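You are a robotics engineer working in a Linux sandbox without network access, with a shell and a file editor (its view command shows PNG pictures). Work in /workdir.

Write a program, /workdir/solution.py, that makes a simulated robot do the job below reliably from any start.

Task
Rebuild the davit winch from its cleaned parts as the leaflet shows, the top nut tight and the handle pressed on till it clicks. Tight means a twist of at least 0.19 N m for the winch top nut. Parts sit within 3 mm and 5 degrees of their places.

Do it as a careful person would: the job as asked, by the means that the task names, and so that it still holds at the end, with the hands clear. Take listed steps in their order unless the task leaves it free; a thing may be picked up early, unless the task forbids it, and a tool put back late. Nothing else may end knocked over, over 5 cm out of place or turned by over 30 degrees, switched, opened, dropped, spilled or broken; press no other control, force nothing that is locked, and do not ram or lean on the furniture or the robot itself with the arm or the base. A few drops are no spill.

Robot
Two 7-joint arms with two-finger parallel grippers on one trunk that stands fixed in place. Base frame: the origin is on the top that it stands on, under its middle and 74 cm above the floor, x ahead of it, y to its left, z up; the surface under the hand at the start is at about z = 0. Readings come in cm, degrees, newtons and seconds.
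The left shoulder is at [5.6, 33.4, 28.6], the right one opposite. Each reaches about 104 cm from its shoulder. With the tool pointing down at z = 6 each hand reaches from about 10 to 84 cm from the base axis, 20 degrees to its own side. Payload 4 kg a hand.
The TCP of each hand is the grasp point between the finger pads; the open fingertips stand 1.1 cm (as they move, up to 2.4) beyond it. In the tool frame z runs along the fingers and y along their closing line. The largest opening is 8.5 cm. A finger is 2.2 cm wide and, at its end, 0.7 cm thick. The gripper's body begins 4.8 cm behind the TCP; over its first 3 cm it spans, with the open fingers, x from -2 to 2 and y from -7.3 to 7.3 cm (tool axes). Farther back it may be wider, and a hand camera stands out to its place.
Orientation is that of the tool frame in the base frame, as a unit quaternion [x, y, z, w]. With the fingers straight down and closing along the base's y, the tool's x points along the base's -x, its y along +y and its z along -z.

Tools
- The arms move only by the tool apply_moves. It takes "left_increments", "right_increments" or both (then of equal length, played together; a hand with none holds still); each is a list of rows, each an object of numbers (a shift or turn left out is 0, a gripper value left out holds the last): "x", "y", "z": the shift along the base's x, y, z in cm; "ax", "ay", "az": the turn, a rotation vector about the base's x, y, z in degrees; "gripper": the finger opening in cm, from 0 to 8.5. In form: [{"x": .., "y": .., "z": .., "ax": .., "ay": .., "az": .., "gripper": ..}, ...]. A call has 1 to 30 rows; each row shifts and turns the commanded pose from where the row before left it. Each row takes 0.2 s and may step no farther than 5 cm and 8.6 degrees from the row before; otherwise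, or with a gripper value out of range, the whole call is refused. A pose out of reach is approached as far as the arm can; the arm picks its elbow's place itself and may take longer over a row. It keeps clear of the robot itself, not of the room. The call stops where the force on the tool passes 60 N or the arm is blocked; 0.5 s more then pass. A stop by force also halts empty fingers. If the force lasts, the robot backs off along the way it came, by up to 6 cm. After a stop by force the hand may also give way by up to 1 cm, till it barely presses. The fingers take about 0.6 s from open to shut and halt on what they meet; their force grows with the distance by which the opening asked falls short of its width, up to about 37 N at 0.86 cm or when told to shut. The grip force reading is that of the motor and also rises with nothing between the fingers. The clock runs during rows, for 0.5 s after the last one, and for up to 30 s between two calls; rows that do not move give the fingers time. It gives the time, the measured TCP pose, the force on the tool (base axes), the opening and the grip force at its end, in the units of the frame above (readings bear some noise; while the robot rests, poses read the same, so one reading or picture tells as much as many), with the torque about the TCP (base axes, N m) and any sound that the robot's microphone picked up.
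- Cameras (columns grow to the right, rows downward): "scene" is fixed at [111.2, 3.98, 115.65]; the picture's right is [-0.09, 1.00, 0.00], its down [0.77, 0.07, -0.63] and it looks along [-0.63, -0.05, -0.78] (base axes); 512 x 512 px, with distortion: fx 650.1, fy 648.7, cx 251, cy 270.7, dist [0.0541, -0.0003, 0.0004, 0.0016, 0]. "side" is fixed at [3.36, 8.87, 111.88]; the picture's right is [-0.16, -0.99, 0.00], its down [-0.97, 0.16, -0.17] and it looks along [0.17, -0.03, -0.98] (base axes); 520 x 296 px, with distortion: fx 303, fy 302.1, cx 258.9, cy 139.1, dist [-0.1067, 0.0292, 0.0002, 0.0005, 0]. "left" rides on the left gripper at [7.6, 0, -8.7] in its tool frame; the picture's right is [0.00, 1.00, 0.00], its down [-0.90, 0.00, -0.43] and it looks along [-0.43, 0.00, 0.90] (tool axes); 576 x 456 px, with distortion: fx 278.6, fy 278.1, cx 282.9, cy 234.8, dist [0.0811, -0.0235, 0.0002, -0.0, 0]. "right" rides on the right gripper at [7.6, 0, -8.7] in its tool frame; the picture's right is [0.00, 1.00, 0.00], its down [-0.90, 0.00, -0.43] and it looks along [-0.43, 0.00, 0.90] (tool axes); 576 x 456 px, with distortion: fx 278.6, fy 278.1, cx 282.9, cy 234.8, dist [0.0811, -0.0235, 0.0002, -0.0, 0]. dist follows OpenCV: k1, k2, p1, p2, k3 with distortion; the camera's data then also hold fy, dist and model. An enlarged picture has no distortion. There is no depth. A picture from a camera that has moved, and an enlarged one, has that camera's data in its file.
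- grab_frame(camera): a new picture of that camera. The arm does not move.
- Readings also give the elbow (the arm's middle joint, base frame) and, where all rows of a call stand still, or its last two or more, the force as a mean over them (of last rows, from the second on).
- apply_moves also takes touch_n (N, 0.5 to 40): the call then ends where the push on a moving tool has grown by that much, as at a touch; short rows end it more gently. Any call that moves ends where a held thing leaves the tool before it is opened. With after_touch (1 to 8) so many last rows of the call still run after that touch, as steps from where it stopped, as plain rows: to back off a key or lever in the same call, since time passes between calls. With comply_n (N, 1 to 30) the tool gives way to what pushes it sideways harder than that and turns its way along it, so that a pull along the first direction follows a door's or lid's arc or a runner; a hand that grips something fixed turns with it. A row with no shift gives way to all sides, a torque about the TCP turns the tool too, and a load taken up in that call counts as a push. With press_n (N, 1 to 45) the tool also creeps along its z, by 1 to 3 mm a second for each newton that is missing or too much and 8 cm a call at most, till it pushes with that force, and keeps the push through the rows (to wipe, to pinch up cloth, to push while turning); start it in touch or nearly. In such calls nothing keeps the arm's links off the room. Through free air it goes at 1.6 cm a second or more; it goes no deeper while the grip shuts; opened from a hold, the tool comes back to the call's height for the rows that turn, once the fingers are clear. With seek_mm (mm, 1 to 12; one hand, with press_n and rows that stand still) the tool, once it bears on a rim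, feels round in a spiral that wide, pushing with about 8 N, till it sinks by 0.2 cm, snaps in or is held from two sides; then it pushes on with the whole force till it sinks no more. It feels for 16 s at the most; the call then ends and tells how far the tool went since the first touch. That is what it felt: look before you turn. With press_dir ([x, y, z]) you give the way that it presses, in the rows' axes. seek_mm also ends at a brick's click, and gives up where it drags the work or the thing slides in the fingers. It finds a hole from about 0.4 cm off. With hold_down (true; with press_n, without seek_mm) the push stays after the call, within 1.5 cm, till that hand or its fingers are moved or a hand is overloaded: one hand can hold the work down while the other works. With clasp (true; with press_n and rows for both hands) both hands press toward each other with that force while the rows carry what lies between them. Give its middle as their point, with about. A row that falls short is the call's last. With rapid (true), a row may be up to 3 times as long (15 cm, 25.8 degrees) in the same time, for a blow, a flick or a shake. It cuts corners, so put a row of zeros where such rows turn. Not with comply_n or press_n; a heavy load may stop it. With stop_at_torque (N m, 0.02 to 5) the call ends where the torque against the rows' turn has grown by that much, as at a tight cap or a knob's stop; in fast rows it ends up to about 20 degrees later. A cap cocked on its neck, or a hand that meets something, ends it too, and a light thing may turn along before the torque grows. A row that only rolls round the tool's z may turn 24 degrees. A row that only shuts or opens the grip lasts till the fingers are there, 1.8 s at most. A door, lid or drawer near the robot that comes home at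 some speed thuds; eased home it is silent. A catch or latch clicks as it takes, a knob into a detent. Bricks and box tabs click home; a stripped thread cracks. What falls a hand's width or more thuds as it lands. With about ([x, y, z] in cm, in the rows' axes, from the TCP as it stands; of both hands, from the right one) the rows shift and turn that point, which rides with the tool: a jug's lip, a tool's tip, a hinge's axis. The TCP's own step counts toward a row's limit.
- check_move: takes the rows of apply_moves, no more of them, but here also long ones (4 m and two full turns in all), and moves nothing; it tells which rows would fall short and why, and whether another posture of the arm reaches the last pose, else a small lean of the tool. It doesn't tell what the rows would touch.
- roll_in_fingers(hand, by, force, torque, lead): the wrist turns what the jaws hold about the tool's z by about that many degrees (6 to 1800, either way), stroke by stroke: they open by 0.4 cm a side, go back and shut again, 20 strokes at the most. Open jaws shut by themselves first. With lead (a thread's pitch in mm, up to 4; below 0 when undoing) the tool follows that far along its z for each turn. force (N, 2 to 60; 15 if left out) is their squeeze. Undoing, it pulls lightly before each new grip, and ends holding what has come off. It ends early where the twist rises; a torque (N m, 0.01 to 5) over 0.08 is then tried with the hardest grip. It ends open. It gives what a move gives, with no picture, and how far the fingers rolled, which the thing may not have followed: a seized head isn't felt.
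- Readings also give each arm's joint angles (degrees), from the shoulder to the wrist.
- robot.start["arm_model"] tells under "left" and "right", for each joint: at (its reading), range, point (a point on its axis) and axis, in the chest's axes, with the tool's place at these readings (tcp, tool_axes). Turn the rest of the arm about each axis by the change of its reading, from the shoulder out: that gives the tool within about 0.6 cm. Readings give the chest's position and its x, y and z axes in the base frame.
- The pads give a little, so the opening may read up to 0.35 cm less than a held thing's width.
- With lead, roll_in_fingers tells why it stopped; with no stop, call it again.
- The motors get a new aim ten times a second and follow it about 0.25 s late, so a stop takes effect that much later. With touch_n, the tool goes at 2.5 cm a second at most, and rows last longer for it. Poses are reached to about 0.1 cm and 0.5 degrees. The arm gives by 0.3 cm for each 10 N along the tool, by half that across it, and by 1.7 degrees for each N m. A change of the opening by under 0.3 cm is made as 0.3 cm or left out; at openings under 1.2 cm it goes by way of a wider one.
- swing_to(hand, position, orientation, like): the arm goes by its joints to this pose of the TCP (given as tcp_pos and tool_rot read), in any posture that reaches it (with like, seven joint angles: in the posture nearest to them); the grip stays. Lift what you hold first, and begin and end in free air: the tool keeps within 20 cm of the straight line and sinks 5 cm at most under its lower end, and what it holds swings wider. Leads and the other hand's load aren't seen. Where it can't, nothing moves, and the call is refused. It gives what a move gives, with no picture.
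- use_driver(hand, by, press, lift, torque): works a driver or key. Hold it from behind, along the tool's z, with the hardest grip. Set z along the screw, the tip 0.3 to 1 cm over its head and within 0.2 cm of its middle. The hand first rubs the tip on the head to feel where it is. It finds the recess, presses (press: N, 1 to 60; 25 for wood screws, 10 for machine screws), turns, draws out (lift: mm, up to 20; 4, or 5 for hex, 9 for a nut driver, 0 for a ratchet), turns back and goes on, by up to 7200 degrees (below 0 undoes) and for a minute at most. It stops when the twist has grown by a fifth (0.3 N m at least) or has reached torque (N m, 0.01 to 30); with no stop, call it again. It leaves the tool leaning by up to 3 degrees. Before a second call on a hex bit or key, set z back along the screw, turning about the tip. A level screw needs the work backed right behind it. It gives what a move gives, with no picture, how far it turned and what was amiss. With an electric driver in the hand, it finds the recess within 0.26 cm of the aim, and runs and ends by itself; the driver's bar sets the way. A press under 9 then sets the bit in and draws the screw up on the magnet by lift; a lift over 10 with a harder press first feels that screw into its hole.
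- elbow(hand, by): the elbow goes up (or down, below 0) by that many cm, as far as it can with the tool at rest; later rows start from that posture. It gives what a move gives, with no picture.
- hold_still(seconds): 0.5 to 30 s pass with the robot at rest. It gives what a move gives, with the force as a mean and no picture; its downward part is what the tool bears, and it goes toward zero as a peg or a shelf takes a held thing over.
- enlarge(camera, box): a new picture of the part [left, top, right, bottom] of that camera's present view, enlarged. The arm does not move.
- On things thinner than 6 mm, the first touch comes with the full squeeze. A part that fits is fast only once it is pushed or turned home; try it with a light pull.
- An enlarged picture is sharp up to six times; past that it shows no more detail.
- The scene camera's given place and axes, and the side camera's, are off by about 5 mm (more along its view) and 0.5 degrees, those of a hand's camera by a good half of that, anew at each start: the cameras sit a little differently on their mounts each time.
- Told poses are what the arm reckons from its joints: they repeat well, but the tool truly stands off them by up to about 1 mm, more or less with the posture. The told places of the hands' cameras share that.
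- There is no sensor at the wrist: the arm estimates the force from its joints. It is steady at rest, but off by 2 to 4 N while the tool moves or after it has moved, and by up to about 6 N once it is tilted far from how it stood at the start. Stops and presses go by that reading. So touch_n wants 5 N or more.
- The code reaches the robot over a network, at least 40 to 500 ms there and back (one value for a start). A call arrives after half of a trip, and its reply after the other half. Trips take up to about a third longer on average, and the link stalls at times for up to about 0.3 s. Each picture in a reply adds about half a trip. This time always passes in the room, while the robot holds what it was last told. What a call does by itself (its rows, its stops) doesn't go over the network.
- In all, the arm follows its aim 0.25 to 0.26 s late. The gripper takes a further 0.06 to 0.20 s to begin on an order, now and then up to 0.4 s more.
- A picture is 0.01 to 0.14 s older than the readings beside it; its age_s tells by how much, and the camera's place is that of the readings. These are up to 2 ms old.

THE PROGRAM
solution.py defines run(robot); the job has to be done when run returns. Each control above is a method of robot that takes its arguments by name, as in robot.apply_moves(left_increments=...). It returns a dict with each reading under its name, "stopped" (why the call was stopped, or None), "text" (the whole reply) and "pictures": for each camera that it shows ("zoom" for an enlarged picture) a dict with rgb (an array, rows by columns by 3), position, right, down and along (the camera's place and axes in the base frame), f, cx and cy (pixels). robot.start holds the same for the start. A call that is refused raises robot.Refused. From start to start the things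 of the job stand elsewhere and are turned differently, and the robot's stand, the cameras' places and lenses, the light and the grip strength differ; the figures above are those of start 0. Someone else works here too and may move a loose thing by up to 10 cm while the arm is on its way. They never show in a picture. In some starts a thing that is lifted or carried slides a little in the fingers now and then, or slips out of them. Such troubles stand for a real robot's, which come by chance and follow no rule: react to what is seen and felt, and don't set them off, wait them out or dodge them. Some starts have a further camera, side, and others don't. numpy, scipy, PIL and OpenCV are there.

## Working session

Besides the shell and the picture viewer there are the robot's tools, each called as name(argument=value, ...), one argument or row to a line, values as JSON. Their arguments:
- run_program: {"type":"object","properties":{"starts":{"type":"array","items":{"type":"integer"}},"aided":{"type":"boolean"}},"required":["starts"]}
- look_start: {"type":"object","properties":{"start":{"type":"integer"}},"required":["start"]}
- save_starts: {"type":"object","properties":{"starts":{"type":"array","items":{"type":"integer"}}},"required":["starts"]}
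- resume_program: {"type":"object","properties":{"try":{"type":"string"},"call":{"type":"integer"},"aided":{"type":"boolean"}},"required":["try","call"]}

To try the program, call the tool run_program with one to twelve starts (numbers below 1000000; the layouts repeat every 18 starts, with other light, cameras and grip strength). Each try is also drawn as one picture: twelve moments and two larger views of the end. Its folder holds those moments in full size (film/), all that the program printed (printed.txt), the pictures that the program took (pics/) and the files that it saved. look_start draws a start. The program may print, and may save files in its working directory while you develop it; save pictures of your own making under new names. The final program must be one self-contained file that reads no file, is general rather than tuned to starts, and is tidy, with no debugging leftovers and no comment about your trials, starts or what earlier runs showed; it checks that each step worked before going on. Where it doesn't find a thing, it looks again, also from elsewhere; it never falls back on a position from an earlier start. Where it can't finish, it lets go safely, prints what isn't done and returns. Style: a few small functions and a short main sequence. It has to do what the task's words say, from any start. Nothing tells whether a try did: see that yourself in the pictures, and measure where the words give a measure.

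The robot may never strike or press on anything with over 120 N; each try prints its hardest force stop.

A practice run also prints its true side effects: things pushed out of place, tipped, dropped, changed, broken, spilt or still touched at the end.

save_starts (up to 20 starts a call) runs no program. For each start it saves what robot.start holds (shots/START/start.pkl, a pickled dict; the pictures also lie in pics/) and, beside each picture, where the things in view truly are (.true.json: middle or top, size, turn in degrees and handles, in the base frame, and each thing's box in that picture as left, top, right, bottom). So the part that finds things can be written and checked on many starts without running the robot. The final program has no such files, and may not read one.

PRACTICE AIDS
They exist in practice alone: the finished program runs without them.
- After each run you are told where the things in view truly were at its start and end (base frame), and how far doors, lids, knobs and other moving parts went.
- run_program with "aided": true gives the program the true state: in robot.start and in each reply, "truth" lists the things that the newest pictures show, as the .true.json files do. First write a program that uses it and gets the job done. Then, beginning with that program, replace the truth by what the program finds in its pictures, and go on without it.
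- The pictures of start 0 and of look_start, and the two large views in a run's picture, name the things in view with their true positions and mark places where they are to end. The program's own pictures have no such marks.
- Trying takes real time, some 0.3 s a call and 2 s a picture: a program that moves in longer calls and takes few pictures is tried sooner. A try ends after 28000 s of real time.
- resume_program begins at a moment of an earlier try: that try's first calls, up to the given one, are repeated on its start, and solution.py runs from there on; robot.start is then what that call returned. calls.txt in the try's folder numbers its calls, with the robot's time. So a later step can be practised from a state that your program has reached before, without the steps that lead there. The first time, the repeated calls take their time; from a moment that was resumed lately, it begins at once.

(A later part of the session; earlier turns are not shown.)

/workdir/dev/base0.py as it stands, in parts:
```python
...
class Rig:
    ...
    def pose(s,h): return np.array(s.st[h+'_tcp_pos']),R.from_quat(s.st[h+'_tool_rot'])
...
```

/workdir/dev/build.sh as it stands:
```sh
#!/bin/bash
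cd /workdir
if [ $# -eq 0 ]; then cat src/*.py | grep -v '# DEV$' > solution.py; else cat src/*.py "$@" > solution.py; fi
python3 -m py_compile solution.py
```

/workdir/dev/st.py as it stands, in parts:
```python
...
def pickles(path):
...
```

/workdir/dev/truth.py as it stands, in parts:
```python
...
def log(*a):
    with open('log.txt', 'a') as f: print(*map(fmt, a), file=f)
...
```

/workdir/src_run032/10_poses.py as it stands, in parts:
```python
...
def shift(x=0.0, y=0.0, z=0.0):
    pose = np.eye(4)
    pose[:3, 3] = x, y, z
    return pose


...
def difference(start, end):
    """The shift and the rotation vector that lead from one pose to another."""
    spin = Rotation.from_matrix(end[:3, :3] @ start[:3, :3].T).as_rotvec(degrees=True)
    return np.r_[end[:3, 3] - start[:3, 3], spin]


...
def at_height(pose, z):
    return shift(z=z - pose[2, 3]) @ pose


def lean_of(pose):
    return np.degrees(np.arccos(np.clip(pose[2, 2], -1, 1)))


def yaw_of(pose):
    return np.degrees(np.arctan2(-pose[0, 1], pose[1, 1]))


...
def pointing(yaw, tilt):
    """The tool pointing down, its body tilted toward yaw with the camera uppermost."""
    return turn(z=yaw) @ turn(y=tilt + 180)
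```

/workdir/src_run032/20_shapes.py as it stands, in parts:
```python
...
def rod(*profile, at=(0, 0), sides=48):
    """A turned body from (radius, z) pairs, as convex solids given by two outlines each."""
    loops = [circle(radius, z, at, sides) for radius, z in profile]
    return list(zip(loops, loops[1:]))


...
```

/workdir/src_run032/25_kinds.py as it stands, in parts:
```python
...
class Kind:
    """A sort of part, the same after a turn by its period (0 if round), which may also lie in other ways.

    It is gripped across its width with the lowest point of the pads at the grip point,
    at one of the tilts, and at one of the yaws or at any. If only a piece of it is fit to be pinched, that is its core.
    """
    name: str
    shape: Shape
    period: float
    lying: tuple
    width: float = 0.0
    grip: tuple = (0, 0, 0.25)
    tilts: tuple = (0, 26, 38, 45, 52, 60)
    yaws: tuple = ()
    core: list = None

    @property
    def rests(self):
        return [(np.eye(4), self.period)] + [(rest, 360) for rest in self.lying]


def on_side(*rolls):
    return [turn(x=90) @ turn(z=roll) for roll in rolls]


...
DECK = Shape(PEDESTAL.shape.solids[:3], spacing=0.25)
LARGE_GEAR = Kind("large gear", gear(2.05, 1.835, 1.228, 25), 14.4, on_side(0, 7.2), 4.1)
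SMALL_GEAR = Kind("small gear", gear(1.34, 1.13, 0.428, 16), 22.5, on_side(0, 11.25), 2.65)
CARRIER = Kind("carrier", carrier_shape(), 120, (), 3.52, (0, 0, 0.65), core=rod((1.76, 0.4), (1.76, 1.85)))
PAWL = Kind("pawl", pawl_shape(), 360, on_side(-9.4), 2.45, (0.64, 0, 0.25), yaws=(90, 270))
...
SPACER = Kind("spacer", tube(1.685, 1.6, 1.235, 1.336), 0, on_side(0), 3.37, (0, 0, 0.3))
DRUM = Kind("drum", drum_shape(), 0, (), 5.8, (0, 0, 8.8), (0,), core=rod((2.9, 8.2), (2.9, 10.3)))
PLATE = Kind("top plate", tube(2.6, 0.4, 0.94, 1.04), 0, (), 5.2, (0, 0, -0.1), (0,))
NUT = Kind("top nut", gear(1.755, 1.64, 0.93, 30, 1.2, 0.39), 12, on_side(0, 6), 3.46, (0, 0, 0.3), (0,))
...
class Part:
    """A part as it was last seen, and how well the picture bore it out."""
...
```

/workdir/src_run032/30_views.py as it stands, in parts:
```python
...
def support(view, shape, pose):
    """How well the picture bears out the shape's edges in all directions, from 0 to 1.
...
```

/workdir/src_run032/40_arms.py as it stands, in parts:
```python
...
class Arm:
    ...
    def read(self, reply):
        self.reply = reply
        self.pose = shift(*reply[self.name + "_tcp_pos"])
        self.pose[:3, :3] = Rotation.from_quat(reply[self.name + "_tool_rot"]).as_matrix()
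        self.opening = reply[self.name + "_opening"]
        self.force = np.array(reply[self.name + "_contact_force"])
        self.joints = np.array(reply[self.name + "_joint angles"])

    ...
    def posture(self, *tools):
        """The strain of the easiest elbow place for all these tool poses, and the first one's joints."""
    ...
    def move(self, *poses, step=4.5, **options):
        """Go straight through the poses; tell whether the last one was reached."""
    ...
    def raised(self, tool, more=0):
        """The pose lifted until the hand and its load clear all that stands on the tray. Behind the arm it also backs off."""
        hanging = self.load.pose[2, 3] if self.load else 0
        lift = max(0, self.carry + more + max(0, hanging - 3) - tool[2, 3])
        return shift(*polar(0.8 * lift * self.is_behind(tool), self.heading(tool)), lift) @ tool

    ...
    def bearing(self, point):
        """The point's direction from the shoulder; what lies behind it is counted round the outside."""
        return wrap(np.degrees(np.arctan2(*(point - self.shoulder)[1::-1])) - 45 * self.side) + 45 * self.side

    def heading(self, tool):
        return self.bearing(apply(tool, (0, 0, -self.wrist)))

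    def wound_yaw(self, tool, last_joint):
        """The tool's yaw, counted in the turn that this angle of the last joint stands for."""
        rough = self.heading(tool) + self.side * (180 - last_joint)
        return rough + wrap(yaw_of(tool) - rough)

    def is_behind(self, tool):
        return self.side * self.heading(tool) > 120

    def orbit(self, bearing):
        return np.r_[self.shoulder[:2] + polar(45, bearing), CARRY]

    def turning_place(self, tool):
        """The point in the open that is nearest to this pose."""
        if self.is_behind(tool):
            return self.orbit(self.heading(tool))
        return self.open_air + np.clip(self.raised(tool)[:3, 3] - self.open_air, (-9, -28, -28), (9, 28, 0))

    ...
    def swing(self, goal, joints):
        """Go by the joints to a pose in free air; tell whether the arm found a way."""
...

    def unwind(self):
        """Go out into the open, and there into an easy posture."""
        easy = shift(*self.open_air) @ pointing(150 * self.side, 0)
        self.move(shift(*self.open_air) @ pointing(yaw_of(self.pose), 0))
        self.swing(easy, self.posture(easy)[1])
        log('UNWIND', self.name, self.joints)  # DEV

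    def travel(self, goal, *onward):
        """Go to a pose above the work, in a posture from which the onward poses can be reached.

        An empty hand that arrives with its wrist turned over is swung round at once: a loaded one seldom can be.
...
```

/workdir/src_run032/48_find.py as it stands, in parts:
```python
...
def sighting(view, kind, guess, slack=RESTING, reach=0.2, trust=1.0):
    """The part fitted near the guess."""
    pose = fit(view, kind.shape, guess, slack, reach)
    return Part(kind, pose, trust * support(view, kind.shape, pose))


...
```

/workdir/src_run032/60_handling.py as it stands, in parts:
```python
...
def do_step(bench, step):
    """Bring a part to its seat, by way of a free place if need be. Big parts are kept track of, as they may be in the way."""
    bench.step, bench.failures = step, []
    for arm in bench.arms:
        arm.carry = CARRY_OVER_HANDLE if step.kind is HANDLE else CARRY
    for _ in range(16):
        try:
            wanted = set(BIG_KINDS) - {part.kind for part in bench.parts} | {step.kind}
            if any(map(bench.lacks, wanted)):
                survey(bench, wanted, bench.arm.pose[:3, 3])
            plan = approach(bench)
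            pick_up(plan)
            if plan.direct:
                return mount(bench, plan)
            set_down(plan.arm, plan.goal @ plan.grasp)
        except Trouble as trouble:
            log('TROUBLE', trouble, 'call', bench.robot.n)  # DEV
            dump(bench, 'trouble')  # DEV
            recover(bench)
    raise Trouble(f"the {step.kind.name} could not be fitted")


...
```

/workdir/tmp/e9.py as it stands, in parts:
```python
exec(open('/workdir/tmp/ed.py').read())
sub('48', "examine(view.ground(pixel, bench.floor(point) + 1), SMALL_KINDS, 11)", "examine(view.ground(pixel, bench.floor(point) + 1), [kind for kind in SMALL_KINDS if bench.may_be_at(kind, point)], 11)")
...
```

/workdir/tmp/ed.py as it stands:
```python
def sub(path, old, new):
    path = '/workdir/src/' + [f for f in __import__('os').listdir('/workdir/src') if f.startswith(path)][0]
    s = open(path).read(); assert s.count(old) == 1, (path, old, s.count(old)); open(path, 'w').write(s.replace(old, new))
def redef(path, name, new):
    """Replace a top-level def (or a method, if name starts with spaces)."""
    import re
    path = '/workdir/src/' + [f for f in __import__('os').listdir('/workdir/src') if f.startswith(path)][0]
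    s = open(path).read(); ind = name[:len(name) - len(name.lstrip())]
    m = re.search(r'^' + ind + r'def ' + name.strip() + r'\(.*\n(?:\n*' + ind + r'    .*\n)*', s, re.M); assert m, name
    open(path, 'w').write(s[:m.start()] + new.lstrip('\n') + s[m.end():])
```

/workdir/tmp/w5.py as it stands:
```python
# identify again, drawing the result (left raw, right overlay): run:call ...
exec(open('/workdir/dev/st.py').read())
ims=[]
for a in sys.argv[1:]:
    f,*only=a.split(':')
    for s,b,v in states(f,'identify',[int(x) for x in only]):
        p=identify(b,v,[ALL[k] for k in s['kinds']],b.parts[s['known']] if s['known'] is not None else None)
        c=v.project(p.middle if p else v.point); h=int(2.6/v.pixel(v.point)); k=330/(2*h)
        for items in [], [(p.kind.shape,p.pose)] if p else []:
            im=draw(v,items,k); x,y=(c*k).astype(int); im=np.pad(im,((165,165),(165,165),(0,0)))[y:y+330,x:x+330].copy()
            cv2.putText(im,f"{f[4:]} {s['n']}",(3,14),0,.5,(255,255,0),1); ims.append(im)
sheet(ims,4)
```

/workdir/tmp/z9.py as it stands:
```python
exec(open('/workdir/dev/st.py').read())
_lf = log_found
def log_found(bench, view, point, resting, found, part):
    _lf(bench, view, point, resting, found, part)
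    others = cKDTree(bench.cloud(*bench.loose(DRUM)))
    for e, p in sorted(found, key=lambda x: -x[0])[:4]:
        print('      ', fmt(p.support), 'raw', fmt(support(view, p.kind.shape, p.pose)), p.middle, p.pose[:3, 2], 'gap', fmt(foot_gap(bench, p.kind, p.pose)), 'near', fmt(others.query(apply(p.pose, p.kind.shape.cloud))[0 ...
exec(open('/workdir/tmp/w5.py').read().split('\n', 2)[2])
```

```bash
cd /workdir && python3 dev/sum.py 032_start98 | fold -w 200; grep -v '^    play' runs/032_start98/log.txt | grep -v 'reject\|found ' | sed 's/  */ /g' | awk '/RESULT .* pawl/{c++} c>=2' | cut -c1-330 | head -60
```

```text
== 032_start98 The winch is rebuilt: the top nut is tight and the handle has clicked.
   SURVEY 14 lacks ['pawl'] call 99 | +larg | TROUBLE the small gear is not in the fingers call 137 | TROUBLE the fingers met something at the small gear call 156 | +smal | +smal | +smal | LOST the ca
rrier is not in the fingers call 261 [36.38 2.56 22.09] | SHORT | TROUBLE the carrier is not where it should be call 273 | +carr | +pawl | aside pawl | +pawl | aside bearing | aside pawl | TROUBLE the
 pawl is not where it should be call 489 | TROUBLE no pawl is within reach call 528 | SWING | SWING | SWING | SWING | SWING | TROUBLE the arm does not get there call 648 | SWING | SWING | SWING | +paw
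l | +bear | +spac | +bear | +drum | +top | tight | tight | +top | +hand | press True
RESULT 467 pawl [ 0.09 -0.07 0. 0.01 0.01 0. ] None
PLAN aside bearing left 3.91 [55.44 33.55 1.29] tilt 12 w 3.51 yaw -169 -169 [33.85 31.36 4.86] call 467 t 870.50
 gripped 3.52 3.51
PLAN aside pawl left 9.88 [53.98 32.55 0.57] tilt 1 w 2.45 yaw -180 -132 [28.25 17.74 3.48] call 484 t 930.40
TROUBLE the pawl is not where it should be call 489
TROUBLE no pawl is within reach call 528
PLAN aside pawl left 10.07 [-0.99 32.53 0.7 ] tilt 42 w 1.17 yaw 25 55 [26.53 21.83 4.32] call 592 t 1051.00
 gripped 1.15 1.17
SWING left 0 [27.24 21.83 7.32] [-39.2 -31.6 142.7 105.7 9.8 90.9 -16.7] [ 64.32 39.85 -0. 126.76 35.74 52.34 11.66] left hand would fall short: row 2, 3, 4, 5, 6, 7, 8, 9, 10, 11, 12, 13 (row 2: the arm would meet the robot's body; short by 30.1 cm and 28.0 degrees; another posture of the arm reaches the last pose)
UNWIND left [-164.9 -5.1 167.1 65.7 1.1 109.2 140.4]
PLAN direct pawl right 4.43 [27.69 23.25 1.9 ] tilt 38 w 2.45 yaw -9 -60 [37.51 -2.1 7.87] call 622 t 1034.20
SWING left 0 [20. 78. 36.] [-139.3 -44.5 152.5 127.8 52.1 63.5 -4.9] [-72.71 21.9 0. 69.38 -0. 88.72 72.71] left hand would fall short: row 2, 3, 4, 5, 6, 7 (row 2: joint 1, 3 at its end (1 is at the shoulder); short by 8.7 cm and 15.0 degrees; another posture of the arm reaches the last pose)
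UNWIND left [-175.8 -5.4 153.9 65.7 2.8 109.6 79.1]
SWING left 1 [20. 78. 36.] [-175.8 -5.4 153.9 65.7 2.8 109.6 79.1] [-72.71 21.9 0. 69.38 -0. 88.72 72.71] left hand would fall short: row 2, 3, 4, 5, 6, 7 (row 2: joint 1, 3 at its end (1 is at the shoulder); short by 19.2 cm and 0.0 degrees; another posture of the arm reaches the last pose)
UNWIND left [-176. -5.2 154. 66. 2.5 109.2 79.2]
SWING left 2 [20. 78. 36.] [-176. -5.2 154. 66. 2.5 109.2 79.2] [-72.71 21.9 0. 69.38 -0. 88.72 72.71] left hand would fall short: row 2, 3, 4, 5, 6, 7 (row 2: joint 1, 3 at its end (1 is at the shoulder); short by 19.3 cm and 0.0 degrees; another posture of the arm reaches the last pose)
UNWIND left [-175.9 -5.2 153.9 65.9 2.5 109.4 79. ]
SWING left 3 [20. 78. 36.] [-175.9 -5.2 153.9 65.9 2.5 109.4 79. ] [-72.71 21.9 0. 69.38 -0. 88.72 72.71] left hand would fall short: row 2, 3, 4, 5, 6, 7 (row 2: joint 1, 3 at its end (1 is at the shoulder); short by 19.4 cm and 0.0 degrees; another posture of the arm reaches the last pose)
TROUBLE the arm does not get there call 648
PLAN direct pawl right 4.43 [27.69 23.25 1.9 ] tilt 38 w 2.45 yaw -9 -60 [37.51 -2.1 7.87] call 648 t 1034.20
SWING left 0 [20. 78. 36.] [-175.9 -5.2 153.9 65.9 2.5 109.4 79. ] [-72.71 21.9 0. 69.38 -0. 88.72 72.71] left hand would fall short: row 2, 3, 4, 5, 6, 7 (row 2: joint 1, 3 at its end (1 is at the shoulder); short by 19.4 cm and 0.0 degrees; another posture of the arm reaches the last pose)
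UNWIND left [-176.1 -5.1 154. 66. 2.4 109.4 79.3]
SWING left 1 [20. 78. 36.] [-176.1 -5.1 154. 66. 2.4 109.4 79.3] [-72.71 21.9 0. 69.38 -0. 88.72 72.71] left hand would fall short: row 2, 3, 4, 5, 6, 7 (row 2: joint 1, 3 at its end (1 is at the shoulder); short by 19.3 cm and 0.0 degrees; another posture of the arm reaches the last pose)
UNWIND left [-176. -5.3 153.9 65.8 2.5 109.4 79.1]
SWING left 2 [20. 78. 36.] [-176. -5.3 153.9 65.8 2.5 109.4 79.1] [-72.71 21.9 0. 69.38 -0. 88.72 72.71] left hand would fall short: row 2, 3, 4, 5, 6, 7 (row 2: joint 1, 3 at its end (1 is at the shoulder); short by 19.4 cm and 0.0 degrees; another posture of the arm reaches the last pose)
 gripped 2.44 2.45
 held 688 pawl 0.69 [-0.01 0.04 0.15 -0.36 -0.06 0.88] None
 base [ 0.06 0.06 -0.01 0.01 -0.01 -0.22] 0.56
 lowered [-0. 0.04 0.13 -0.04 -0.1 0.05] [-2.9 -3.2 12.1]
RESULT 697 pawl [ 0.02 0.08 0. -0.01 0.01 -1.08] None
PLAN direct bearing right 1.42 [33.58 31.25 2.45] tilt 45 w 3.52 yaw -60 -60 [36.03 0.59 9.65] call 697 t 1172.40
 gripped 3.47 3.52
 held 714 bearing 0.58 [-0.02 0.02 0. 0.57 0.21 0.05] None
 base [ 0.06 0.07 0.04 0.02 -0.01 -0.17] 0.70
 lowered [-0.04 0.02 -0.01 -0.19 0.03 0.14] [-2.1 -0.9 4.5]
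RESULT 722 bearing [ 0.04 0.07 0.02 -0. -0. -179.93] None
PLAN direct spacer right 2.53 [42.54 24.85 1.99] tilt 45 w 3.37 yaw -59 -60 [36.04 0.58 11.76] call 722 t 1210.10
 gripped 3.31 3.37
 held 738 spacer 0.74 [-0.05 0.04 0.02 0.89 0.52 -0.63] None
 base [ 0.05 0.07 0.05 0.01 -0.01 -0.17] 0.71
 lowered [ 0.03 0.02 0.01 0.39 -0.03 -0.27] [-3.3 -1.3 7.5]
RESULT 748 spacer [ 0.09 0.09 0.03 -0.02 -0.02 -179.34] None
PLAN direct bearing right 1.28 [42.62 37.35 2.49] tilt 26 w 3.52 yaw -87 -75 [35.62 1.3 13.99] call 748 t 1249.40
 gripped 3.47 3.52
 held 766 bearing 0.62 [ 0.1 0.01 0.02 -0.12 -0.29 0.22] None
 base [ 0.06 0.08 0.03 0.01 -0.01 -0.21] 0.71
 lowered [ 0.05 -0.04 0.03 -0.09 -0.13 0.02] [-2.1 -0.7 9.1]
RESULT 776 bearing [ 0.07 0.02 0.04 -0.08 -0.08 178.95] None
PLAN direct drum right 1.08 [ 42.76 -15.81 6.4 ] tilt 0 w 5.80 yaw -92 -90 [35.62 1.31 13.89] call 776 t 1287.20
 gripped 5.75 5.80
 held 793 drum 0.71 [-0.04 0.04 -0.03 0.13 0.13 1.7 ] None
 base [ 0.02 0.17 0.01 0. -0. -0.2 ] 0.70
 lowered [ 0.07 0.02 -0.04 0.2 -0.02 0.02] [-1.1 -0.3 6.3]
RESULT 800 drum [ 0.06 0.2 -0.02 0.02 -0.09 177.89] None
PLAN direct top plate right 1.29 [ 45.6 -30.63 2.3 ] tilt 0 w 5.20 yaw -105 -105 [35.62 1.31 16.12] call 800 t 1321.20
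 gripped 4.99 5.20
 held 817 top plate 0.62 [-0.04 -0.01 -0.01 0.12 0.83 -0.18] None
 base [ 0.03 0.09 0.03 0. 0. -0.06] 0.69
 lowered [ 0. -0.02 -0.29 -0.19 -0.03 0.09] [ 1.4 0.8 -0.3]
RESULT 825 top plate [ 0.02 0.07 0.02 0.05 0.06 -179.99] None
```

```bash
cd /workdir && grep -v '^    play' runs/032_start73/log.txt | sed 's/  */ /g' | awk '/SURVEY/{c=1} c' | cut -c1-260 | sed -n 16,45p
```

```text
PLAN direct large gear left 4.52 [27.65 36.68 1.96] tilt 60 w 4.10 yaw -57 -116 [34.74 4.97 5.48] call 141 t 389.70
 found 147 large gear 0.63 [27.73 36.57 1.96] lean 0 yaw 1 None | large g:0.63 large g:0.63 large gL:0.10 ev 12.24
 gripped 3.88 4.10
 held 158 large gear 0.67 [-0.02 0.04 -0.01 0.31 -0.04 -0.05] None
 base [ 0.12 -0.02 0.01 0.02 -0.01 0.12] 0.40
 lowered [-0.02 -0.03 0.07 0.27 -0.11 0.37] [-0.5 4.4 9.1]
 found 165 large gear 0.66 [35.51 6.44 3.88] lean 0 yaw -58 None | large g:0.66 large g:0.66 large g:0.10 ev 8.47
RESULT 165 large gear [ 0.05 -0.03 0.01 0.07 -0. 0.07] None
PLAN direct small gear left 4.40 [28.01 26.63 1.9 ] tilt 45 w 2.65 yaw 29 11 [39.87 6.68 5.86] call 165 t 443.70
 found 171 small gear 0.81 [28.15 26.55 1.9 ] lean 0 yaw -174 None | small g:0.81 small g:0.81 small g:0.11 ev 9.85
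 gripped 2.35 2.65
 held 183 small gear 0.65 [-0.02 -0.11 -0.01 -0.44 0.26 0.69] None
 base [ 0.05 -0.05 -0.01 0.01 -0. -0.02] 0.76
 lowered [-0. 0.01 0.05 0.06 0. 0.05] [-1.7 4.8 4.9]
 found 190 small gear 0.70 [38.77 6.45 3.88] lean 0 yaw -11 None | small g:0.70 small g:0.69 small g:0.08 ev 7.94
RESULT 190 small gear [ 0.06 -0. 0.01 0.03 -0.04 -179.88] None
PLAN direct small gear right 5.14 [21.73 43.99 1.9 ] tilt 45 w 2.65 yaw -75 116 [33.33 10.37 5.86] call 190 t 203.40
 found 199 small gear 0.75 [21.94 43.81 1.9 ] lean 0 yaw -165 None | small g:0.75 small g:0.75 small gL:0.10 ev 8.85
 gripped 2.45 2.65
 held 211 small gear 0.61 [-0.02 0.02 -0.01 -0.31 -0.59 -0.02] None
 base [ 0.15 -0.09 0.01 -0. -0.01 0.19] 0.67
 lowered [ 0.03 0.02 0.05 -0.14 0.04 0.17] [-1.1 -3. 4.7]
 found 219 small gear 0.68 [34. 9.23 3.88] lean 0 yaw 26 None | small g:0.68 small g:0.68 small g:0.09 ev 7.67
RESULT 219 small gear [ 0.16 -0.07 0.01 0.05 0.02 0.39] None
PLAN aside small gear right 6.05 [16.74 8.71 0.7 ] tilt 0 w 2.68 yaw -178 -178 [27.05 22.51 4.15] call 219 t 569.80
 found 224 small gear 0.72 [16.82 8.5 0.71] lean 0 yaw 178 None | small g:0.71 small g:0.72 small gL:0.13 ev 6.71
 gripped 2.41 2.68
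PLAN direct small gear left 3.56 [27.54 22.6 1.94] tilt 52 w 2.65 yaw -115 -117 [33.29 2.62 5.74] call 238 t 515.50
 found 245 small gear 0.79 [27.55 22.54 1.9 ] lean 0 yaw 178 None | small g:0.79 small g:0.79 small gL:0.08 ev 9.52
 gripped 2.45 2.65
```

```bash
cd /workdir && grep -v '^    play' runs/032_start73/log.txt | sed 's/  */ /g' | awk '/SURVEY/{c=1} c' | cut -c1-260 | sed -n 1,16p; sed -n '590,675p' runs/032_start98/calls.txt | cut -c1-200
```

```text
SURVEY 15 lacks [] call 90
PLAN direct large gear left 8.40 [15.56 15.23 0.7 ] tilt 52 w 4.10 yaw 1 0 [36.82 6.47 5.65] call 90 t 173.80
 found 98 large gear 0.72 [15.77 15.03 0.68] lean 0 yaw 1 None | large g:0.72 large g:0.72 large gL:0.08 ev 14.95
PLAN aside large gear left 8.09 [15.77 15.03 0.68] tilt 26 w 4.09 yaw 171 171 [28.23 36.42 4.27] call 98 t 221.70
 found 104 large gear 0.55 [15.54 15.1 0.72] lean 0 yaw 1 None | large g:0.55 large g:0.55 large gL:0.13 ev 10.79
PLAN direct large gear left 7.79 [15.54 15.1 0.72] tilt 52 w 4.10 yaw 1 0 [36.82 6.47 5.65] call 104 t 250.30
 found 110 large gear 0.75 [15.77 15.04 0.68] lean 0 yaw 1 None | large g:0.75 large g:0.73 large gL:0.11 ev 15.82
PLAN aside large gear left 8.09 [15.77 15.04 0.68] tilt 26 w 4.09 yaw 171 171 [27.79 36.49 4.28] call 110 t 271.60
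 found 116 large gear 0.57 [15.56 15.07 0.71] lean 0 yaw 1 None | large g:0.57 large g:0.57 large gL:0.19 ev 11.30
PLAN direct large gear left 7.97 [15.56 15.07 0.71] tilt 52 w 4.10 yaw 1 0 [36.82 6.47 5.65] call 116 t 298.00
 found 122 large gear 0.73 [15.71 15.03 0.72] lean 0 yaw 1 None | large g:0.73 large g:0.73 large gL:0.13 ev 15.31
TROUBLE no steady way to the large gear was found call 122
PLAN aside large gear left 7.99 [15.71 15.03 0.72] tilt 26 w 4.10 yaw 162 162 [27.78 36.47 4.28] call 123 t 330.20
 found 129 large gear 0.58 [15.68 15.11 0.72] lean 0 yaw 1 None | large g:0.58 large g:0.58 large gL:0.16 ev 11.73
 gripped 3.84 4.10
PLAN direct large gear left 4.52 [27.65 36.68 1.96] tilt 60 w 4.10 yaw -57 -116 [34.74 4.97 5.48] call 141 t 389.70
590 1051.0 s enlarge
591 1051.1 s enlarge
592 1051.8 s enlarge
593 1054.1 s check_move
594 1060.8 s apply_moves
595 1066.0 s apply_moves
596 1073.2 s apply_moves
597 1074.1 s apply_moves
598 1074.2 s enlarge
599 1078.5 s apply_moves
600 1079.3 s apply_moves
601 1080.0 s apply_moves
602 1080.8 s apply_moves
603 1081.5 s apply_moves
604 1083.0 s apply_moves
605 1084.1 s apply_moves
606 1085.5 s apply_moves
607 1087.2 s apply_moves
608 1087.3 s check_move
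609 1087.3 s check_move
610 1087.4 s check_move
611 1087.4 s check_move
612 1087.5 s check_move
613 1088.6 s apply_moves
614 1093.1 s apply_moves
615 1093.2 s check_move
616 1097.0 s apply_moves
617 1103.4 s apply_moves
618 1105.7 s apply_moves
619 1106.7 s apply_moves
620 1107.8 s apply_moves
621 1108.0 s check_move
622 1108.0 s check_move
623 1108.1 s check_move
624 1108.2 s check_move
625 1109.7 s apply_moves
626 1111.7 s apply_moves
627 1111.8 s check_move
628 1111.9 s check_move
629 1111.9 s check_move
630 1112.0 s check_move
631 1112.8 s apply_moves
632 1112.9 s check_move
633 1112.9 s check_move
634 1113.0 s check_move
635 1113.0 s check_move
636 1113.8 s apply_moves
637 1114.1 s check_move
638 1114.2 s check_move
639 1114.2 s check_move
640 1114.3 s check_move
641 1114.4 s check_move
642 1114.5 s check_move
643 1114.5 s check_move
644 1114.6 s check_move
645 1115.5 s apply_moves
646 1115.5 s check_move
647 1115.6 s check_move
648 1115.7 s check_move
649 1115.7 s check_move
650 1116.5 s apply_moves
651 1116.6 s check_move
652 1116.7 s check_move
653 1116.7 s check_move
654 1116.8 s check_move
655 1128.9 s swing_to
656 1129.0 s check_move
657 1130.0 s apply_moves
658 1130.0 s check_move
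659 1136.6 s apply_moves
660 1138.9 s apply_moves
661 1144.3 s apply_moves
662 1145.5 s apply_moves
663 1145.6 s enlarge
664 1148.4 s apply_moves
665 1149.1 s apply_moves
666 1149.9 s apply_moves
667 1150.6 s apply_moves
668 1152.0 s apply_moves
669 1153.0 s apply_moves
670 1154.4 s apply_moves
671 1155.7 s apply_moves
672 1155.8 s check_move
673 1158.0 s apply_moves
674 1163.3 s apply_moves
675 1164.3 s hold_still
```

```bash
cd /workdir && cat dev/rec.py; cat dev/off.py | head -30
```

```text
# ---- development recorder
import pickle as _pk, time as _tm
class Rec:
    def __init__(s, robot):
        s._r, s.start, s.Refused, s.log = robot, robot.start, robot.Refused, []
        s.n = -1; s._f = open('rec.pkl', 'wb'); s._k = 0; s._put('start', {}, robot.start)
    def _put(s, name, kw, out):
        o = dict(out); s.last = out; s.n += 1
        if 'pictures' in o:
            o['pictures'] = {k: dict(v, rgb=cv2.imencode('.png', v['rgb'])[1]) for k, v in o['pictures'].items()}
        _pk.dump((name, kw, o), s._f); s._f.flush()
        if s._f.tell() > 2e7: s._k += 1; s._f = open(f'rec.pkl{s._k}', 'wb')
    def __getattr__(s, name):
        def call(**kw):
            try: out = getattr(s._r, name)(**kw)
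            except s.Refused as e:
                s._put(name, kw, {'refused': str(e)}); raise
            s._put(name, kw, out); return out
        return call
# offline harness: load the sources and a recording
import glob, pickle, sys, time, types
exec(''.join(open(f).read() for f in sorted(glob.glob('/workdir/src/*.py'))))
def stream(path):
    out = []
    with open(path, 'rb') as f:
        while True:
            try: name, kw, o = pickle.load(f)
            except EOFError: return out
            for p in o.get('pictures', {}).values(): p['rgb'] = cv2.imdecode(p['rgb'], 1)
            out.append((name, kw, o))
def load(folder):
    log = stream(glob.glob(f'/workdir/runs/{folder}*/rec.pkl')[0])
    robot = types.SimpleNamespace(start=log[0][2])
    arms = {n: Arm(robot, n) for n in ('left', 'right')}
    views = []
    for i, (name, kw, o) in enumerate(log):
        if 'left_tcp_pos' in o:
            for a in arms.values(): a.read(o)
        if name == 'enlarge' and 'pictures' in o and kw['camera'] in arms:
            v = View(arms[kw['camera']], o['pictures']['zoom']); v.rgb = o['pictures']['zoom']['rgb']; v.truth = o.get('truth', []); v.n = i
            views.append(v)
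    return log, arms, views
def draw(view, items, scale=1, crop=None):
    im = cv2.resize(view.rgb, None, fx=scale, fy=scale, interpolation=cv2.INTER_CUBIC)
    for shape, pose, *label in items:
        p = visible_edges(view, shape, pose)[0]
        if not len(p): continue
        px = (view.project(apply(pose, p)) + .5) * scale - .5
        for u, v in px: cv2.circle(im, (int(round(u)), int(round(v))), 0, (0, 255, 0), -1)
```

```bash
cd /workdir && cat > tmp/a1.py <<'E'
exec(open('/workdir/dev/st.py').read())
f, a, b = sys.argv[1], int(sys.argv[2]), int(sys.argv[3])
calls = list(pickles(f'/workdir/runs/{f}/rec.pkl'))
for i in range(a, b):
    n, kw, o = calls[i]
    if n == 'enlarge': continue
    side = 'left' if 'left_increments' in kw or kw.get('hand') == 'left' else 'right'
    if n == 'check_move': print(i, n, o.get('text', o)[:250]); continue
    if 'refused' in o: print(i, n, np.round(kw['position'],1), np.round(kw['like']), o); continue
    print(i, n, side, o[side + '_tcp_pos'], o[side + '_joint angles'], o['stopped'])
E
OMP_NUM_THREADS=1 python3 tmp/a1.py 032_start98 592 666
```

```text
593 check_move every row is in reach
594 apply_moves left [-15.83, 71.92, 22.02] [37.2, -25.5, 150.1, 94.4, 13.9, 64.1, 43.4] None
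595 apply_moves left [-12.35, 28.3, 22.13] [-46.1, -26.4, 149.4, 111.4, 4.8, 87.3, -13.9] None
596 apply_moves left [-2.75, 31.84, 8.99] [-45.1, -39.1, 151.7, 136.4, 14.4, 52.0, -22.7] None
597 apply_moves left [-2.75, 31.85, 8.97] [-45.1, -39.1, 151.7, 136.5, 14.4, 51.9, -22.8] None
599 apply_moves left [-2.47, 32.1, 5.23] [-34.2, -46.6, 153.5, 136.8, 22.7, 46.4, -26.7] None
600 apply_moves left [-2.6, 32.05, 5.34] [-34.4, -46.4, 153.4, 136.7, 22.5, 46.7, -26.6] None
601 apply_moves left [-2.54, 31.96, 5.34] [-34.7, -46.1, 153.3, 137.0, 22.8, 46.2, -26.4] None
602 apply_moves left [-2.45, 32.03, 5.33] [-34.6, -46.2, 153.4, 137.2, 22.8, 46.0, -26.5] None
603 apply_moves left [-2.58, 32.1, 5.3] [-34.5, -46.6, 153.4, 136.6, 22.4, 46.6, -26.7] None
604 apply_moves left [-2.49, 32.03, 3.11] [-33.0, -50.1, 155.8, 136.9, 25.5, 42.2, -28.1] None
605 apply_moves left [-2.49, 32.03, 3.12] [-33.0, -50.1, 155.7, 137.0, 25.5, 42.2, -28.1] None
606 apply_moves left [-2.58, 32.03, 5.24] [-34.7, -46.6, 153.2, 136.7, 22.8, 46.5, -27.0] None
607 apply_moves left [-15.65, 29.61, 22.04] [-39.2, -31.6, 142.7, 105.7, 9.8, 90.9, -16.7] None
608 check_move left hand would fall short: row 12, 13, 14 (row 12: joint 1 at its end (1 is at the shoulder); short by 7.2 cm and 14.0 degrees; another posture of the arm reaches the last pose)
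609 check_move left hand would fall short: row 6, 7, 8, 9, 10, 11, 12, 13 (row 6: the arm would meet the robot's body; short by 2.0 cm and 9.0 degrees; another posture of the arm reaches the last pose)
610 check_move left hand would fall short: row 2, 3, 4, 5, 6, 7, 8, 9, 10, 11, 12, 13 (row 2: the arm would meet the robot's body; short by 26.1 cm and 27.0 degrees; another posture of the arm reaches the last pose)
611 check_move left hand would fall short: row 3, 4, 5, 6, 7, 8 (row 3: joint 3, 7 at its end (1 is at the shoulder); short by 0.2 cm and 3.0 degrees; another posture of the arm reaches the last pose)
612 check_move left hand would fall short: row 2, 3, 4, 5, 6, 7, 8, 9, 10, 11, 12, 13 (row 2: the arm would meet the robot's body; short by 30.1 cm and 28.0 degrees; another posture of the arm reaches the last pose)
613 apply_moves left [-20.43, 28.71, 28.01] [-37.1, -31.9, 142.6, 91.1, 8.9, 104.6, -16.3] None
614 swing_to [27.2 21.8 28. ] [ 64.  40.  -0. 127.  36.  52.  12.] {'refused': 'it found no way there; nothing moved'}
615 apply_moves left [35.06, 15.94, 50.0] [-164.9, -5.1, 167.1, 65.7, 1.1, 109.2, 140.4] None
616 swing_to [35. 16. 50.] [ 30.   5.  -0.  65.   0. 109.  -0.] {'refused': 'it found no way there; nothing moved'}
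617 check_move every row is in reach
618 apply_moves left [27.15, 21.82, 21.93] [-143.8, -20.8, 149.1, 120.7, 35.8, 80.8, 20.3] None
619 apply_moves left [27.31, 21.89, 7.41] [-139.6, -43.6, 152.3, 127.7, 51.4, 64.1, -3.9] None
620 apply_moves left [27.32, 21.79, 4.31] [-138.0, -48.6, 154.5, 127.5, 55.0, 61.1, -8.1] stopped in row 7 (left hand): the force on the tool changed by as much as was asked; the commanded pose now lies on the row's line, as far along as the tool got
621 apply_moves left [27.3, 21.82, 4.29] [-138.0, -48.6, 154.5, 127.6, 55.0, 61.0, -8.2] None
622 apply_moves left [27.24, 21.83, 6.81] [-139.3, -44.5, 152.5, 127.8, 52.1, 63.5, -4.9] None
623 check_move left hand would fall short: row 3, 4, 5, 6, 7 (row 3: joint 1, 3 at its end (1 is at the shoulder); short by 2.8 cm and 11.0 degrees; another posture of the arm reaches the last pose)
624 check_move left hand would fall short: row 2, 3, 4, 5, 6, 7 (row 2: joint 1, 3 at its end (1 is at the shoulder); short by 2.7 cm and 7.0 degrees; another posture of the arm reaches the last pose)
625 check_move left hand would fall short: row 3, 4, 5, 6, 7 (row 3: joint 1, 3 at its end (1 is at the shoulder); short by 1.4 cm and 5.0 degrees; another posture of the arm reaches the last pose)
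626 check_move left hand would fall short: row 2, 3, 4, 5, 6, 7 (row 2: joint 1, 3 at its end (1 is at the shoulder); short by 8.7 cm and 15.0 degrees; another posture of the arm reaches the last pose)
627 apply_moves left [27.23, 21.79, 28.02] [-151.2, -14.0, 141.6, 115.3, 33.5, 90.0, 28.0] None
628 swing_to [20. 78. 36.] [-73.  22.   0.  69.  -0.  89.  73.] {'refused': 'it found no way there; nothing moved'}
629 apply_moves left [35.0, 16.09, 49.99] [-175.8, -5.4, 153.9, 65.7, 2.8, 109.6, 79.1] None
630 swing_to [35. 16. 50.] [ 30.   5.  -0.  65.   0. 109.  -0.] {'refused': 'it found no way there; nothing moved'}
631 check_move left hand would fall short: row 4, 5, 6, 7 (row 4: joint 1, 3 at its end (1 is at the shoulder); short by 9.9 cm and 33.0 degrees; another posture of the arm reaches the last pose)
632 check_move left hand would fall short: row 2, 3, 4, 5, 6, 7 (row 2: joint 1, 3 at its end (1 is at the shoulder); short by 8.5 cm and 0.0 degrees; another posture of the arm reaches the last pose)
633 check_move left hand would fall short: row 3, 4, 5, 6, 7 (row 3: joint 1, 3 at its end (1 is at the shoulder); short by 1.3 cm and 5.0 degrees; another posture of the arm reaches the last pose)
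634 check_move left hand would fall short: row 2, 3, 4, 5, 6, 7 (row 2: joint 1, 3 at its end (1 is at the shoulder); short by 19.2 cm and 0.0 degrees; another posture of the arm reaches the last pose)
635 swing_to [20. 78. 36.] [-73.  22.   0.  69.  -0.  89.  73.] {'refused': 'it found no way there; nothing moved'}
636 apply_moves left [35.05, 15.98, 49.94] [-176.0, -5.2, 154.0, 66.0, 2.5, 109.2, 79.2] None
637 swing_to [35. 16. 50.] [ 30.   5.  -0.  65.   0. 109.  -0.] {'refused': 'it found no way there; nothing moved'}
638 check_move left hand would fall short: row 4, 5, 6, 7 (row 4: joint 1, 3 at its end (1 is at the shoulder); short by 9.9 cm and 33.0 degrees; another posture of the arm reaches the last pose)
639 check_move left hand would fall short: row 2, 3, 4, 5, 6, 7 (row 2: joint 1, 3 at its end (1 is at the shoulder); short by 8.4 cm and 0.0 degrees; another posture of the arm reaches the last pose)
640 check_move left hand would fall short: row 3, 4, 5, 6, 7 (row 3: joint 1, 3 at its end (1 is at the shoulder); short by 1.3 cm and 5.0 degrees; another posture of the arm reaches the last pose)
641 check_move left hand would fall short: row 2, 3, 4, 5, 6, 7 (row 2: joint 1, 3 at its end (1 is at the shoulder); short by 19.3 cm and 0.0 degrees; another posture of the arm reaches the last pose)
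642 swing_to [20. 78. 36.] [-73.  22.   0.  69.  -0.  89.  73.] {'refused': 'it found no way there; nothing moved'}
643 apply_moves left [34.94, 15.91, 50.03] [-175.9, -5.2, 153.9, 65.9, 2.5, 109.4, 79.0] None
644 swing_to [35. 16. 50.] [ 30.   5.  -0.  65.   0. 109.  -0.] {'refused': 'it found no way there; nothing moved'}
645 check_move left hand would fall short: row 4, 5, 6, 7 (row 4: joint 1, 3 at its end (1 is at the shoulder); short by 10.0 cm and 33.0 degrees; another posture of the arm reaches the last pose)
646 check_move left hand would fall short: row 2, 3, 4, 5, 6, 7 (row 2: joint 1, 3 at its end (1 is at the shoulder); short by 8.5 cm and 0.0 degrees; another posture of the arm reaches the last pose)
647 check_move left hand would fall short: row 3, 4, 5, 6, 7 (row 3: joint 1, 3 at its end (1 is at the shoulder); short by 1.5 cm and 6.0 degrees; another posture of the arm reaches the last pose)
648 check_move left hand would fall short: row 2, 3, 4, 5, 6, 7 (row 2: joint 1, 3 at its end (1 is at the shoulder); short by 19.4 cm and 0.0 degrees; another posture of the arm reaches the last pose)
649 check_move left hand would fall short: row 4, 5, 6, 7 (row 4: joint 1, 3 at its end (1 is at the shoulder); short by 10.0 cm and 33.0 degrees; another posture of the arm reaches the last pose)
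650 check_move left hand would fall short: row 2, 3, 4, 5, 6, 7 (row 2: joint 1, 3 at its end (1 is at the shoulder); short by 8.5 cm and 0.0 degrees; another posture of the arm reaches the last pose)
651 check_move left hand would fall short: row 3, 4, 5, 6, 7 (row 3: joint 1, 3 at its end (1 is at the shoulder); short by 1.5 cm and 6.0 degrees; another posture of the arm reaches the last pose)
652 check_move left hand would fall short: row 2, 3, 4, 5, 6, 7 (row 2: joint 1, 3 at its end (1 is at the shoulder); short by 19.4 cm and 0.0 degrees; another posture of the arm reaches the last pose)
653 swing_to [20. 78. 36.] [-73.  22.   0.  69.  -0.  89.  73.] {'refused': 'it found no way there; nothing moved'}
654 apply_moves left [35.01, 16.08, 50.02] [-176.1, -5.1, 154.0, 66.0, 2.4, 109.4, 79.3] None
655 swing_to [35. 16. 50.] [ 30.   5.  -0.  65.   0. 109.  -0.] {'refused': 'it found no way there; nothing moved'}
656 check_move left hand would fall short: row 4, 5, 6, 7 (row 4: joint 1, 3 at its end (1 is at the shoulder); short by 10.0 cm and 33.0 degrees; another posture of the arm reaches the last pose)
657 check_move left hand would fall short: row 2, 3, 4, 5, 6, 7 (row 2: joint 1, 3 at its end (1 is at the shoulder); short by 8.7 cm and 0.0 degrees; another posture of the arm reaches the last pose)
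658 check_move left hand would fall short: row 3, 4, 5, 6, 7 (row 3: joint 1, 3 at its end (1 is at the shoulder); short by 1.4 cm and 5.0 degrees; another posture of the arm reaches the last pose)
659 check_move left hand would fall short: row 2, 3, 4, 5, 6, 7 (row 2: joint 1, 3 at its end (1 is at the shoulder); short by 19.3 cm and 0.0 degrees; another posture of the arm reaches the last pose)
660 swing_to [20. 78. 36.] [-73.  22.   0.  69.  -0.  89.  73.] {'refused': 'it found no way there; nothing moved'}
661 apply_moves left [35.07, 15.99, 50.04] [-176.0, -5.3, 153.9, 65.8, 2.5, 109.4, 79.1] None
662 swing_to [35. 16. 50.] [ 30.   5.  -0.  65.   0. 109.  -0.] {'refused': 'it found no way there; nothing moved'}
663 check_move left hand would fall short: row 4, 5, 6, 7 (row 4: joint 1, 3 at its end (1 is at the shoulder); short by 10.0 cm and 33.0 degrees; another posture of the arm reaches the last pose)
664 check_move left hand would fall short: row 2, 3, 4, 5, 6, 7 (row 2: joint 1, 3 at its end (1 is at the shoulder); short by 8.5 cm and 0.0 degrees; another posture of the arm reaches the last pose)
665 check_move left hand would fall short: row 3, 4, 5, 6, 7 (row 3: joint 1, 3 at its end (1 is at the shoulder); short by 1.4 cm and 6.0 degrees; another posture of the arm reaches the last pose)
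```

```bash
cd /workdir && cat > tmp/e1.py <<'E'
exec(open('/workdir/tmp/ed.py').read())
redef('40', '    routes', '''
    def circling(self, bearings, yaws):
        """Upright poses round the outside of the arm's column, from the first bearing and yaw to the second."""
        return [self.raised(shift(*self.orbit(bearing)) @ pointing(yaw, 0)) for bearing, yaw in np.linspace(*np.c_[bearings, yaws], 10)]

    def routes(self, goal, joints):
        """Ways from here to the goal: up, across and down.

        Long turns are made upright, in the open. A detour past the shoulder lets the arm bring its elbow round.
        """
        yaws = self.wound_yaw(self.pose, self.joints[6]), self.wound_yaw(goal, joints[6])
        start, end = self.raised(self.pose), self.raised(goal)
        if norm(difference(self.pose, goal)[[0, 1, 3, 4, 5]] * (10, 10, 1, 1, 1)) < 25:
            yield [at_height(self.pose, max(self.pose[2, 3], goal[2, 3])), goal]
        if self.is_behind(start) or self.is_behind(end):
            yield [start, *self.circling([self.bearing(self.turning_place(pose)) for pose in (start, end)], yaws), end, goal]
            return
        if abs(yaws[1] - yaws[0]) < 50:
            yield [start, end, goal]
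        for first in self.turning_place(start), (23, 32 * self.side, 35), (24, 20 * self.side, 40), (25, 42 * self.side, 35):
            turning = np.linspace(*np.c_[(first, self.turning_place(end)), yaws], int(abs(yaws[1] - yaws[0]) / 40) + 2)
            yield [start, *[shift(x, y, z) @ pointing(yaw, 0) for x, y, z, yaw in turning], end, goal]
''')
redef('40', '    unwind', '''
    def unwind(self):
        """Go out into the open, and there into an easy posture."""
        easy = shift(*self.open_air) @ pointing(150 * self.side, 0)
        if self.is_behind(self.pose):
            self.move(*self.circling((self.heading(self.pose), 20 * self.side), (self.wound_yaw(self.pose, self.joints[6]), 150 * self.side)))
        self.move(shift(*self.open_air) @ pointing(yaw_of(self.pose), 0))
        self.swing(easy, self.posture(easy)[1])
        log('UNWIND', self.name, self.joints)  # DEV
''')
sub('25', '''    at one of the tilts, and at one of the yaws or at any. If only a piece of it is fit to be pinched, that is its core.
''', '''    at one of the tilts, and at one of the yaws or at any. If only a piece of it is fit to be pinched, that is its core.
    The edges of a part that stands and looks like nothing else count for more, by its gain.
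''')
sub('25', '''    core: list = None
''', '''    core: list = None
    gain: float = 1.0
''')
sub('25', 'on_side(0, 7.2), 4.1)', 'on_side(0, 7.2), 4.1, gain=1.15)')
sub('25', 'core=rod((1.76, 0.4), (1.76, 1.85)))', 'core=rod((1.76, 0.4), (1.76, 1.85)), gain=1.2)')
sub('25', 'core=rod((2.9, 8.2), (2.9, 10.3)))', 'core=rod((2.9, 8.2), (2.9, 10.3)), gain=1.35)')
sub('25', '5.2, (0, 0, -0.1), (0,))', '5.2, (0, 0, -0.1), (0,), gain=1.2)')
sub('48', '''    return Part(kind, pose, trust * support(view, kind.shape, pose))''', '''    return Part(kind, pose, trust * support(view, kind.shape, pose) * (kind.gain if lean_of(pose) < 45 else 1))''')
sub('60', '''            log('TROUBLE', trouble, 'call', bench.robot.n)  # DEV
''', '''            print(f"Trying again: {trouble}.")
            log('TROUBLE', trouble, 'call', bench.robot.n)  # DEV
''')
E
python3 tmp/e1.py && dev/build.sh dev/rec.py dev/truth.py && grep -n "behind\|SWING" runs/0[23]*/log.txt | grep -c SWING; OMP_NUM_THREADS=1 python3 tmp/z9.py 032_start79:507:557:597:656:809 | sed 's/  */ /g' | cut -c1-200
```

```text
59
 found 507 drum 0.42 [ 39.99 -10.13 6.66] lean 4 yaw -6 None | drum:0.32 ev 10.28
 0.42 raw 0.34 [ 39.99 -10.13 6.66] [ 0.01 -0.06 1. ] gap -0.09 near 0.21
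 0.32 raw 0.24 [ 40. -10.52 6.43] [ 0. -0.01 1. ] gap -0.03 near 0.05
 0.13 raw 0.10 [ 40.21 -10.04 7.81] [0. 0.1 1. ] gap 0.07 near 0.16
 0.11 raw 0.09 [ 39.97 -10.28 7.04] [ 0.12 -0. 0.99] gap 0.02 near 0.24
 reject 557 drum 0.39 [ 40.01 -10.2 6.65] lean 3 yaw -5 None | drum:0.31 ev 8.86
 0.39 raw 0.32 [ 40.01 -10.2 6.65] [ 0.01 -0.05 1. ] gap -0.05 near 0.28
 0.31 raw 0.23 [ 40.06 -10.53 6.43] [ 0. -0. 1.] gap -0.01 near 0.04
 0.14 raw 0.11 [ 40.24 -10.11 7.84] [0. 0.12 0.99] gap 0.01 near 0.07
 0.12 raw 0.10 [ 40.01 -10.26 7.08] [ 0.13 -0.01 0.99] gap 0.04 near 0.20
 found 597 drum 0.49 [ 40.06 -10.24 6.62] lean 3 yaw -8 None | drum:0.40 ev 13.69
 0.49 raw 0.40 [ 40.06 -10.24 6.62] [ 0.02 -0.05 1. ] gap -0.09 near 0.15
 0.40 raw 0.29 [ 40.08 -10.56 6.43] [ 0. -0.01 1. ] gap -0.02 near 0.08
 0.16 raw 0.13 [ 40.3 -10.18 7.26] [ 0.17 -0.02 0.99] gap 0.01 near 0.17
 0.12 raw 0.10 [40.25 -9.93 7.9 ] [0.01 0.12 0.99] gap 0.03 near 0.11
 found 656 drum 0.49 [ 40.02 -10.04 6.65] lean 4 yaw 3 None | drum:0.35 ev 15.00
 0.49 raw 0.41 [ 40.02 -10.04 6.65] [ 0.01 -0.07 1. ] gap -0.16 near 0.10
 0.35 raw 0.26 [ 40.05 -10.48 6.43] [-0. -0.01 1. ] gap -0.04 near 0.05
 0.13 raw 0.13 [40.07 -9.97 7.24] [ 0.01 -0.2 0.98] gap -0.13 near 0.44
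 0.11 raw 0.09 [ 39.97 -10.25 7.08] [ 0.14 -0.01 0.99] gap -0.02 near 0.14
 found 809 drum 0.58 [ 40.13 -10.09 6.66] lean 4 yaw -2 None | drum:0.39 ev 20.21
 0.58 raw 0.48 [ 40.13 -10.09 6.66] [ 0.01 -0.08 1. ] gap -0.15 near 0.27
 0.39 raw 0.29 [ 40.15 -10.5 6.43] [-0. -0.01 1. ] gap -0.05 near 0.07
 0.14 raw 0.14 [ 40.2 -10.02 7.31] [ 0.01 -0.2 0.98] gap -0.05 near 0.54
 0.11 raw 0.09 [ 40.12 -10.32 7.06] [ 0.13 -0. 0.99] gap -0.00 near 0.24
```

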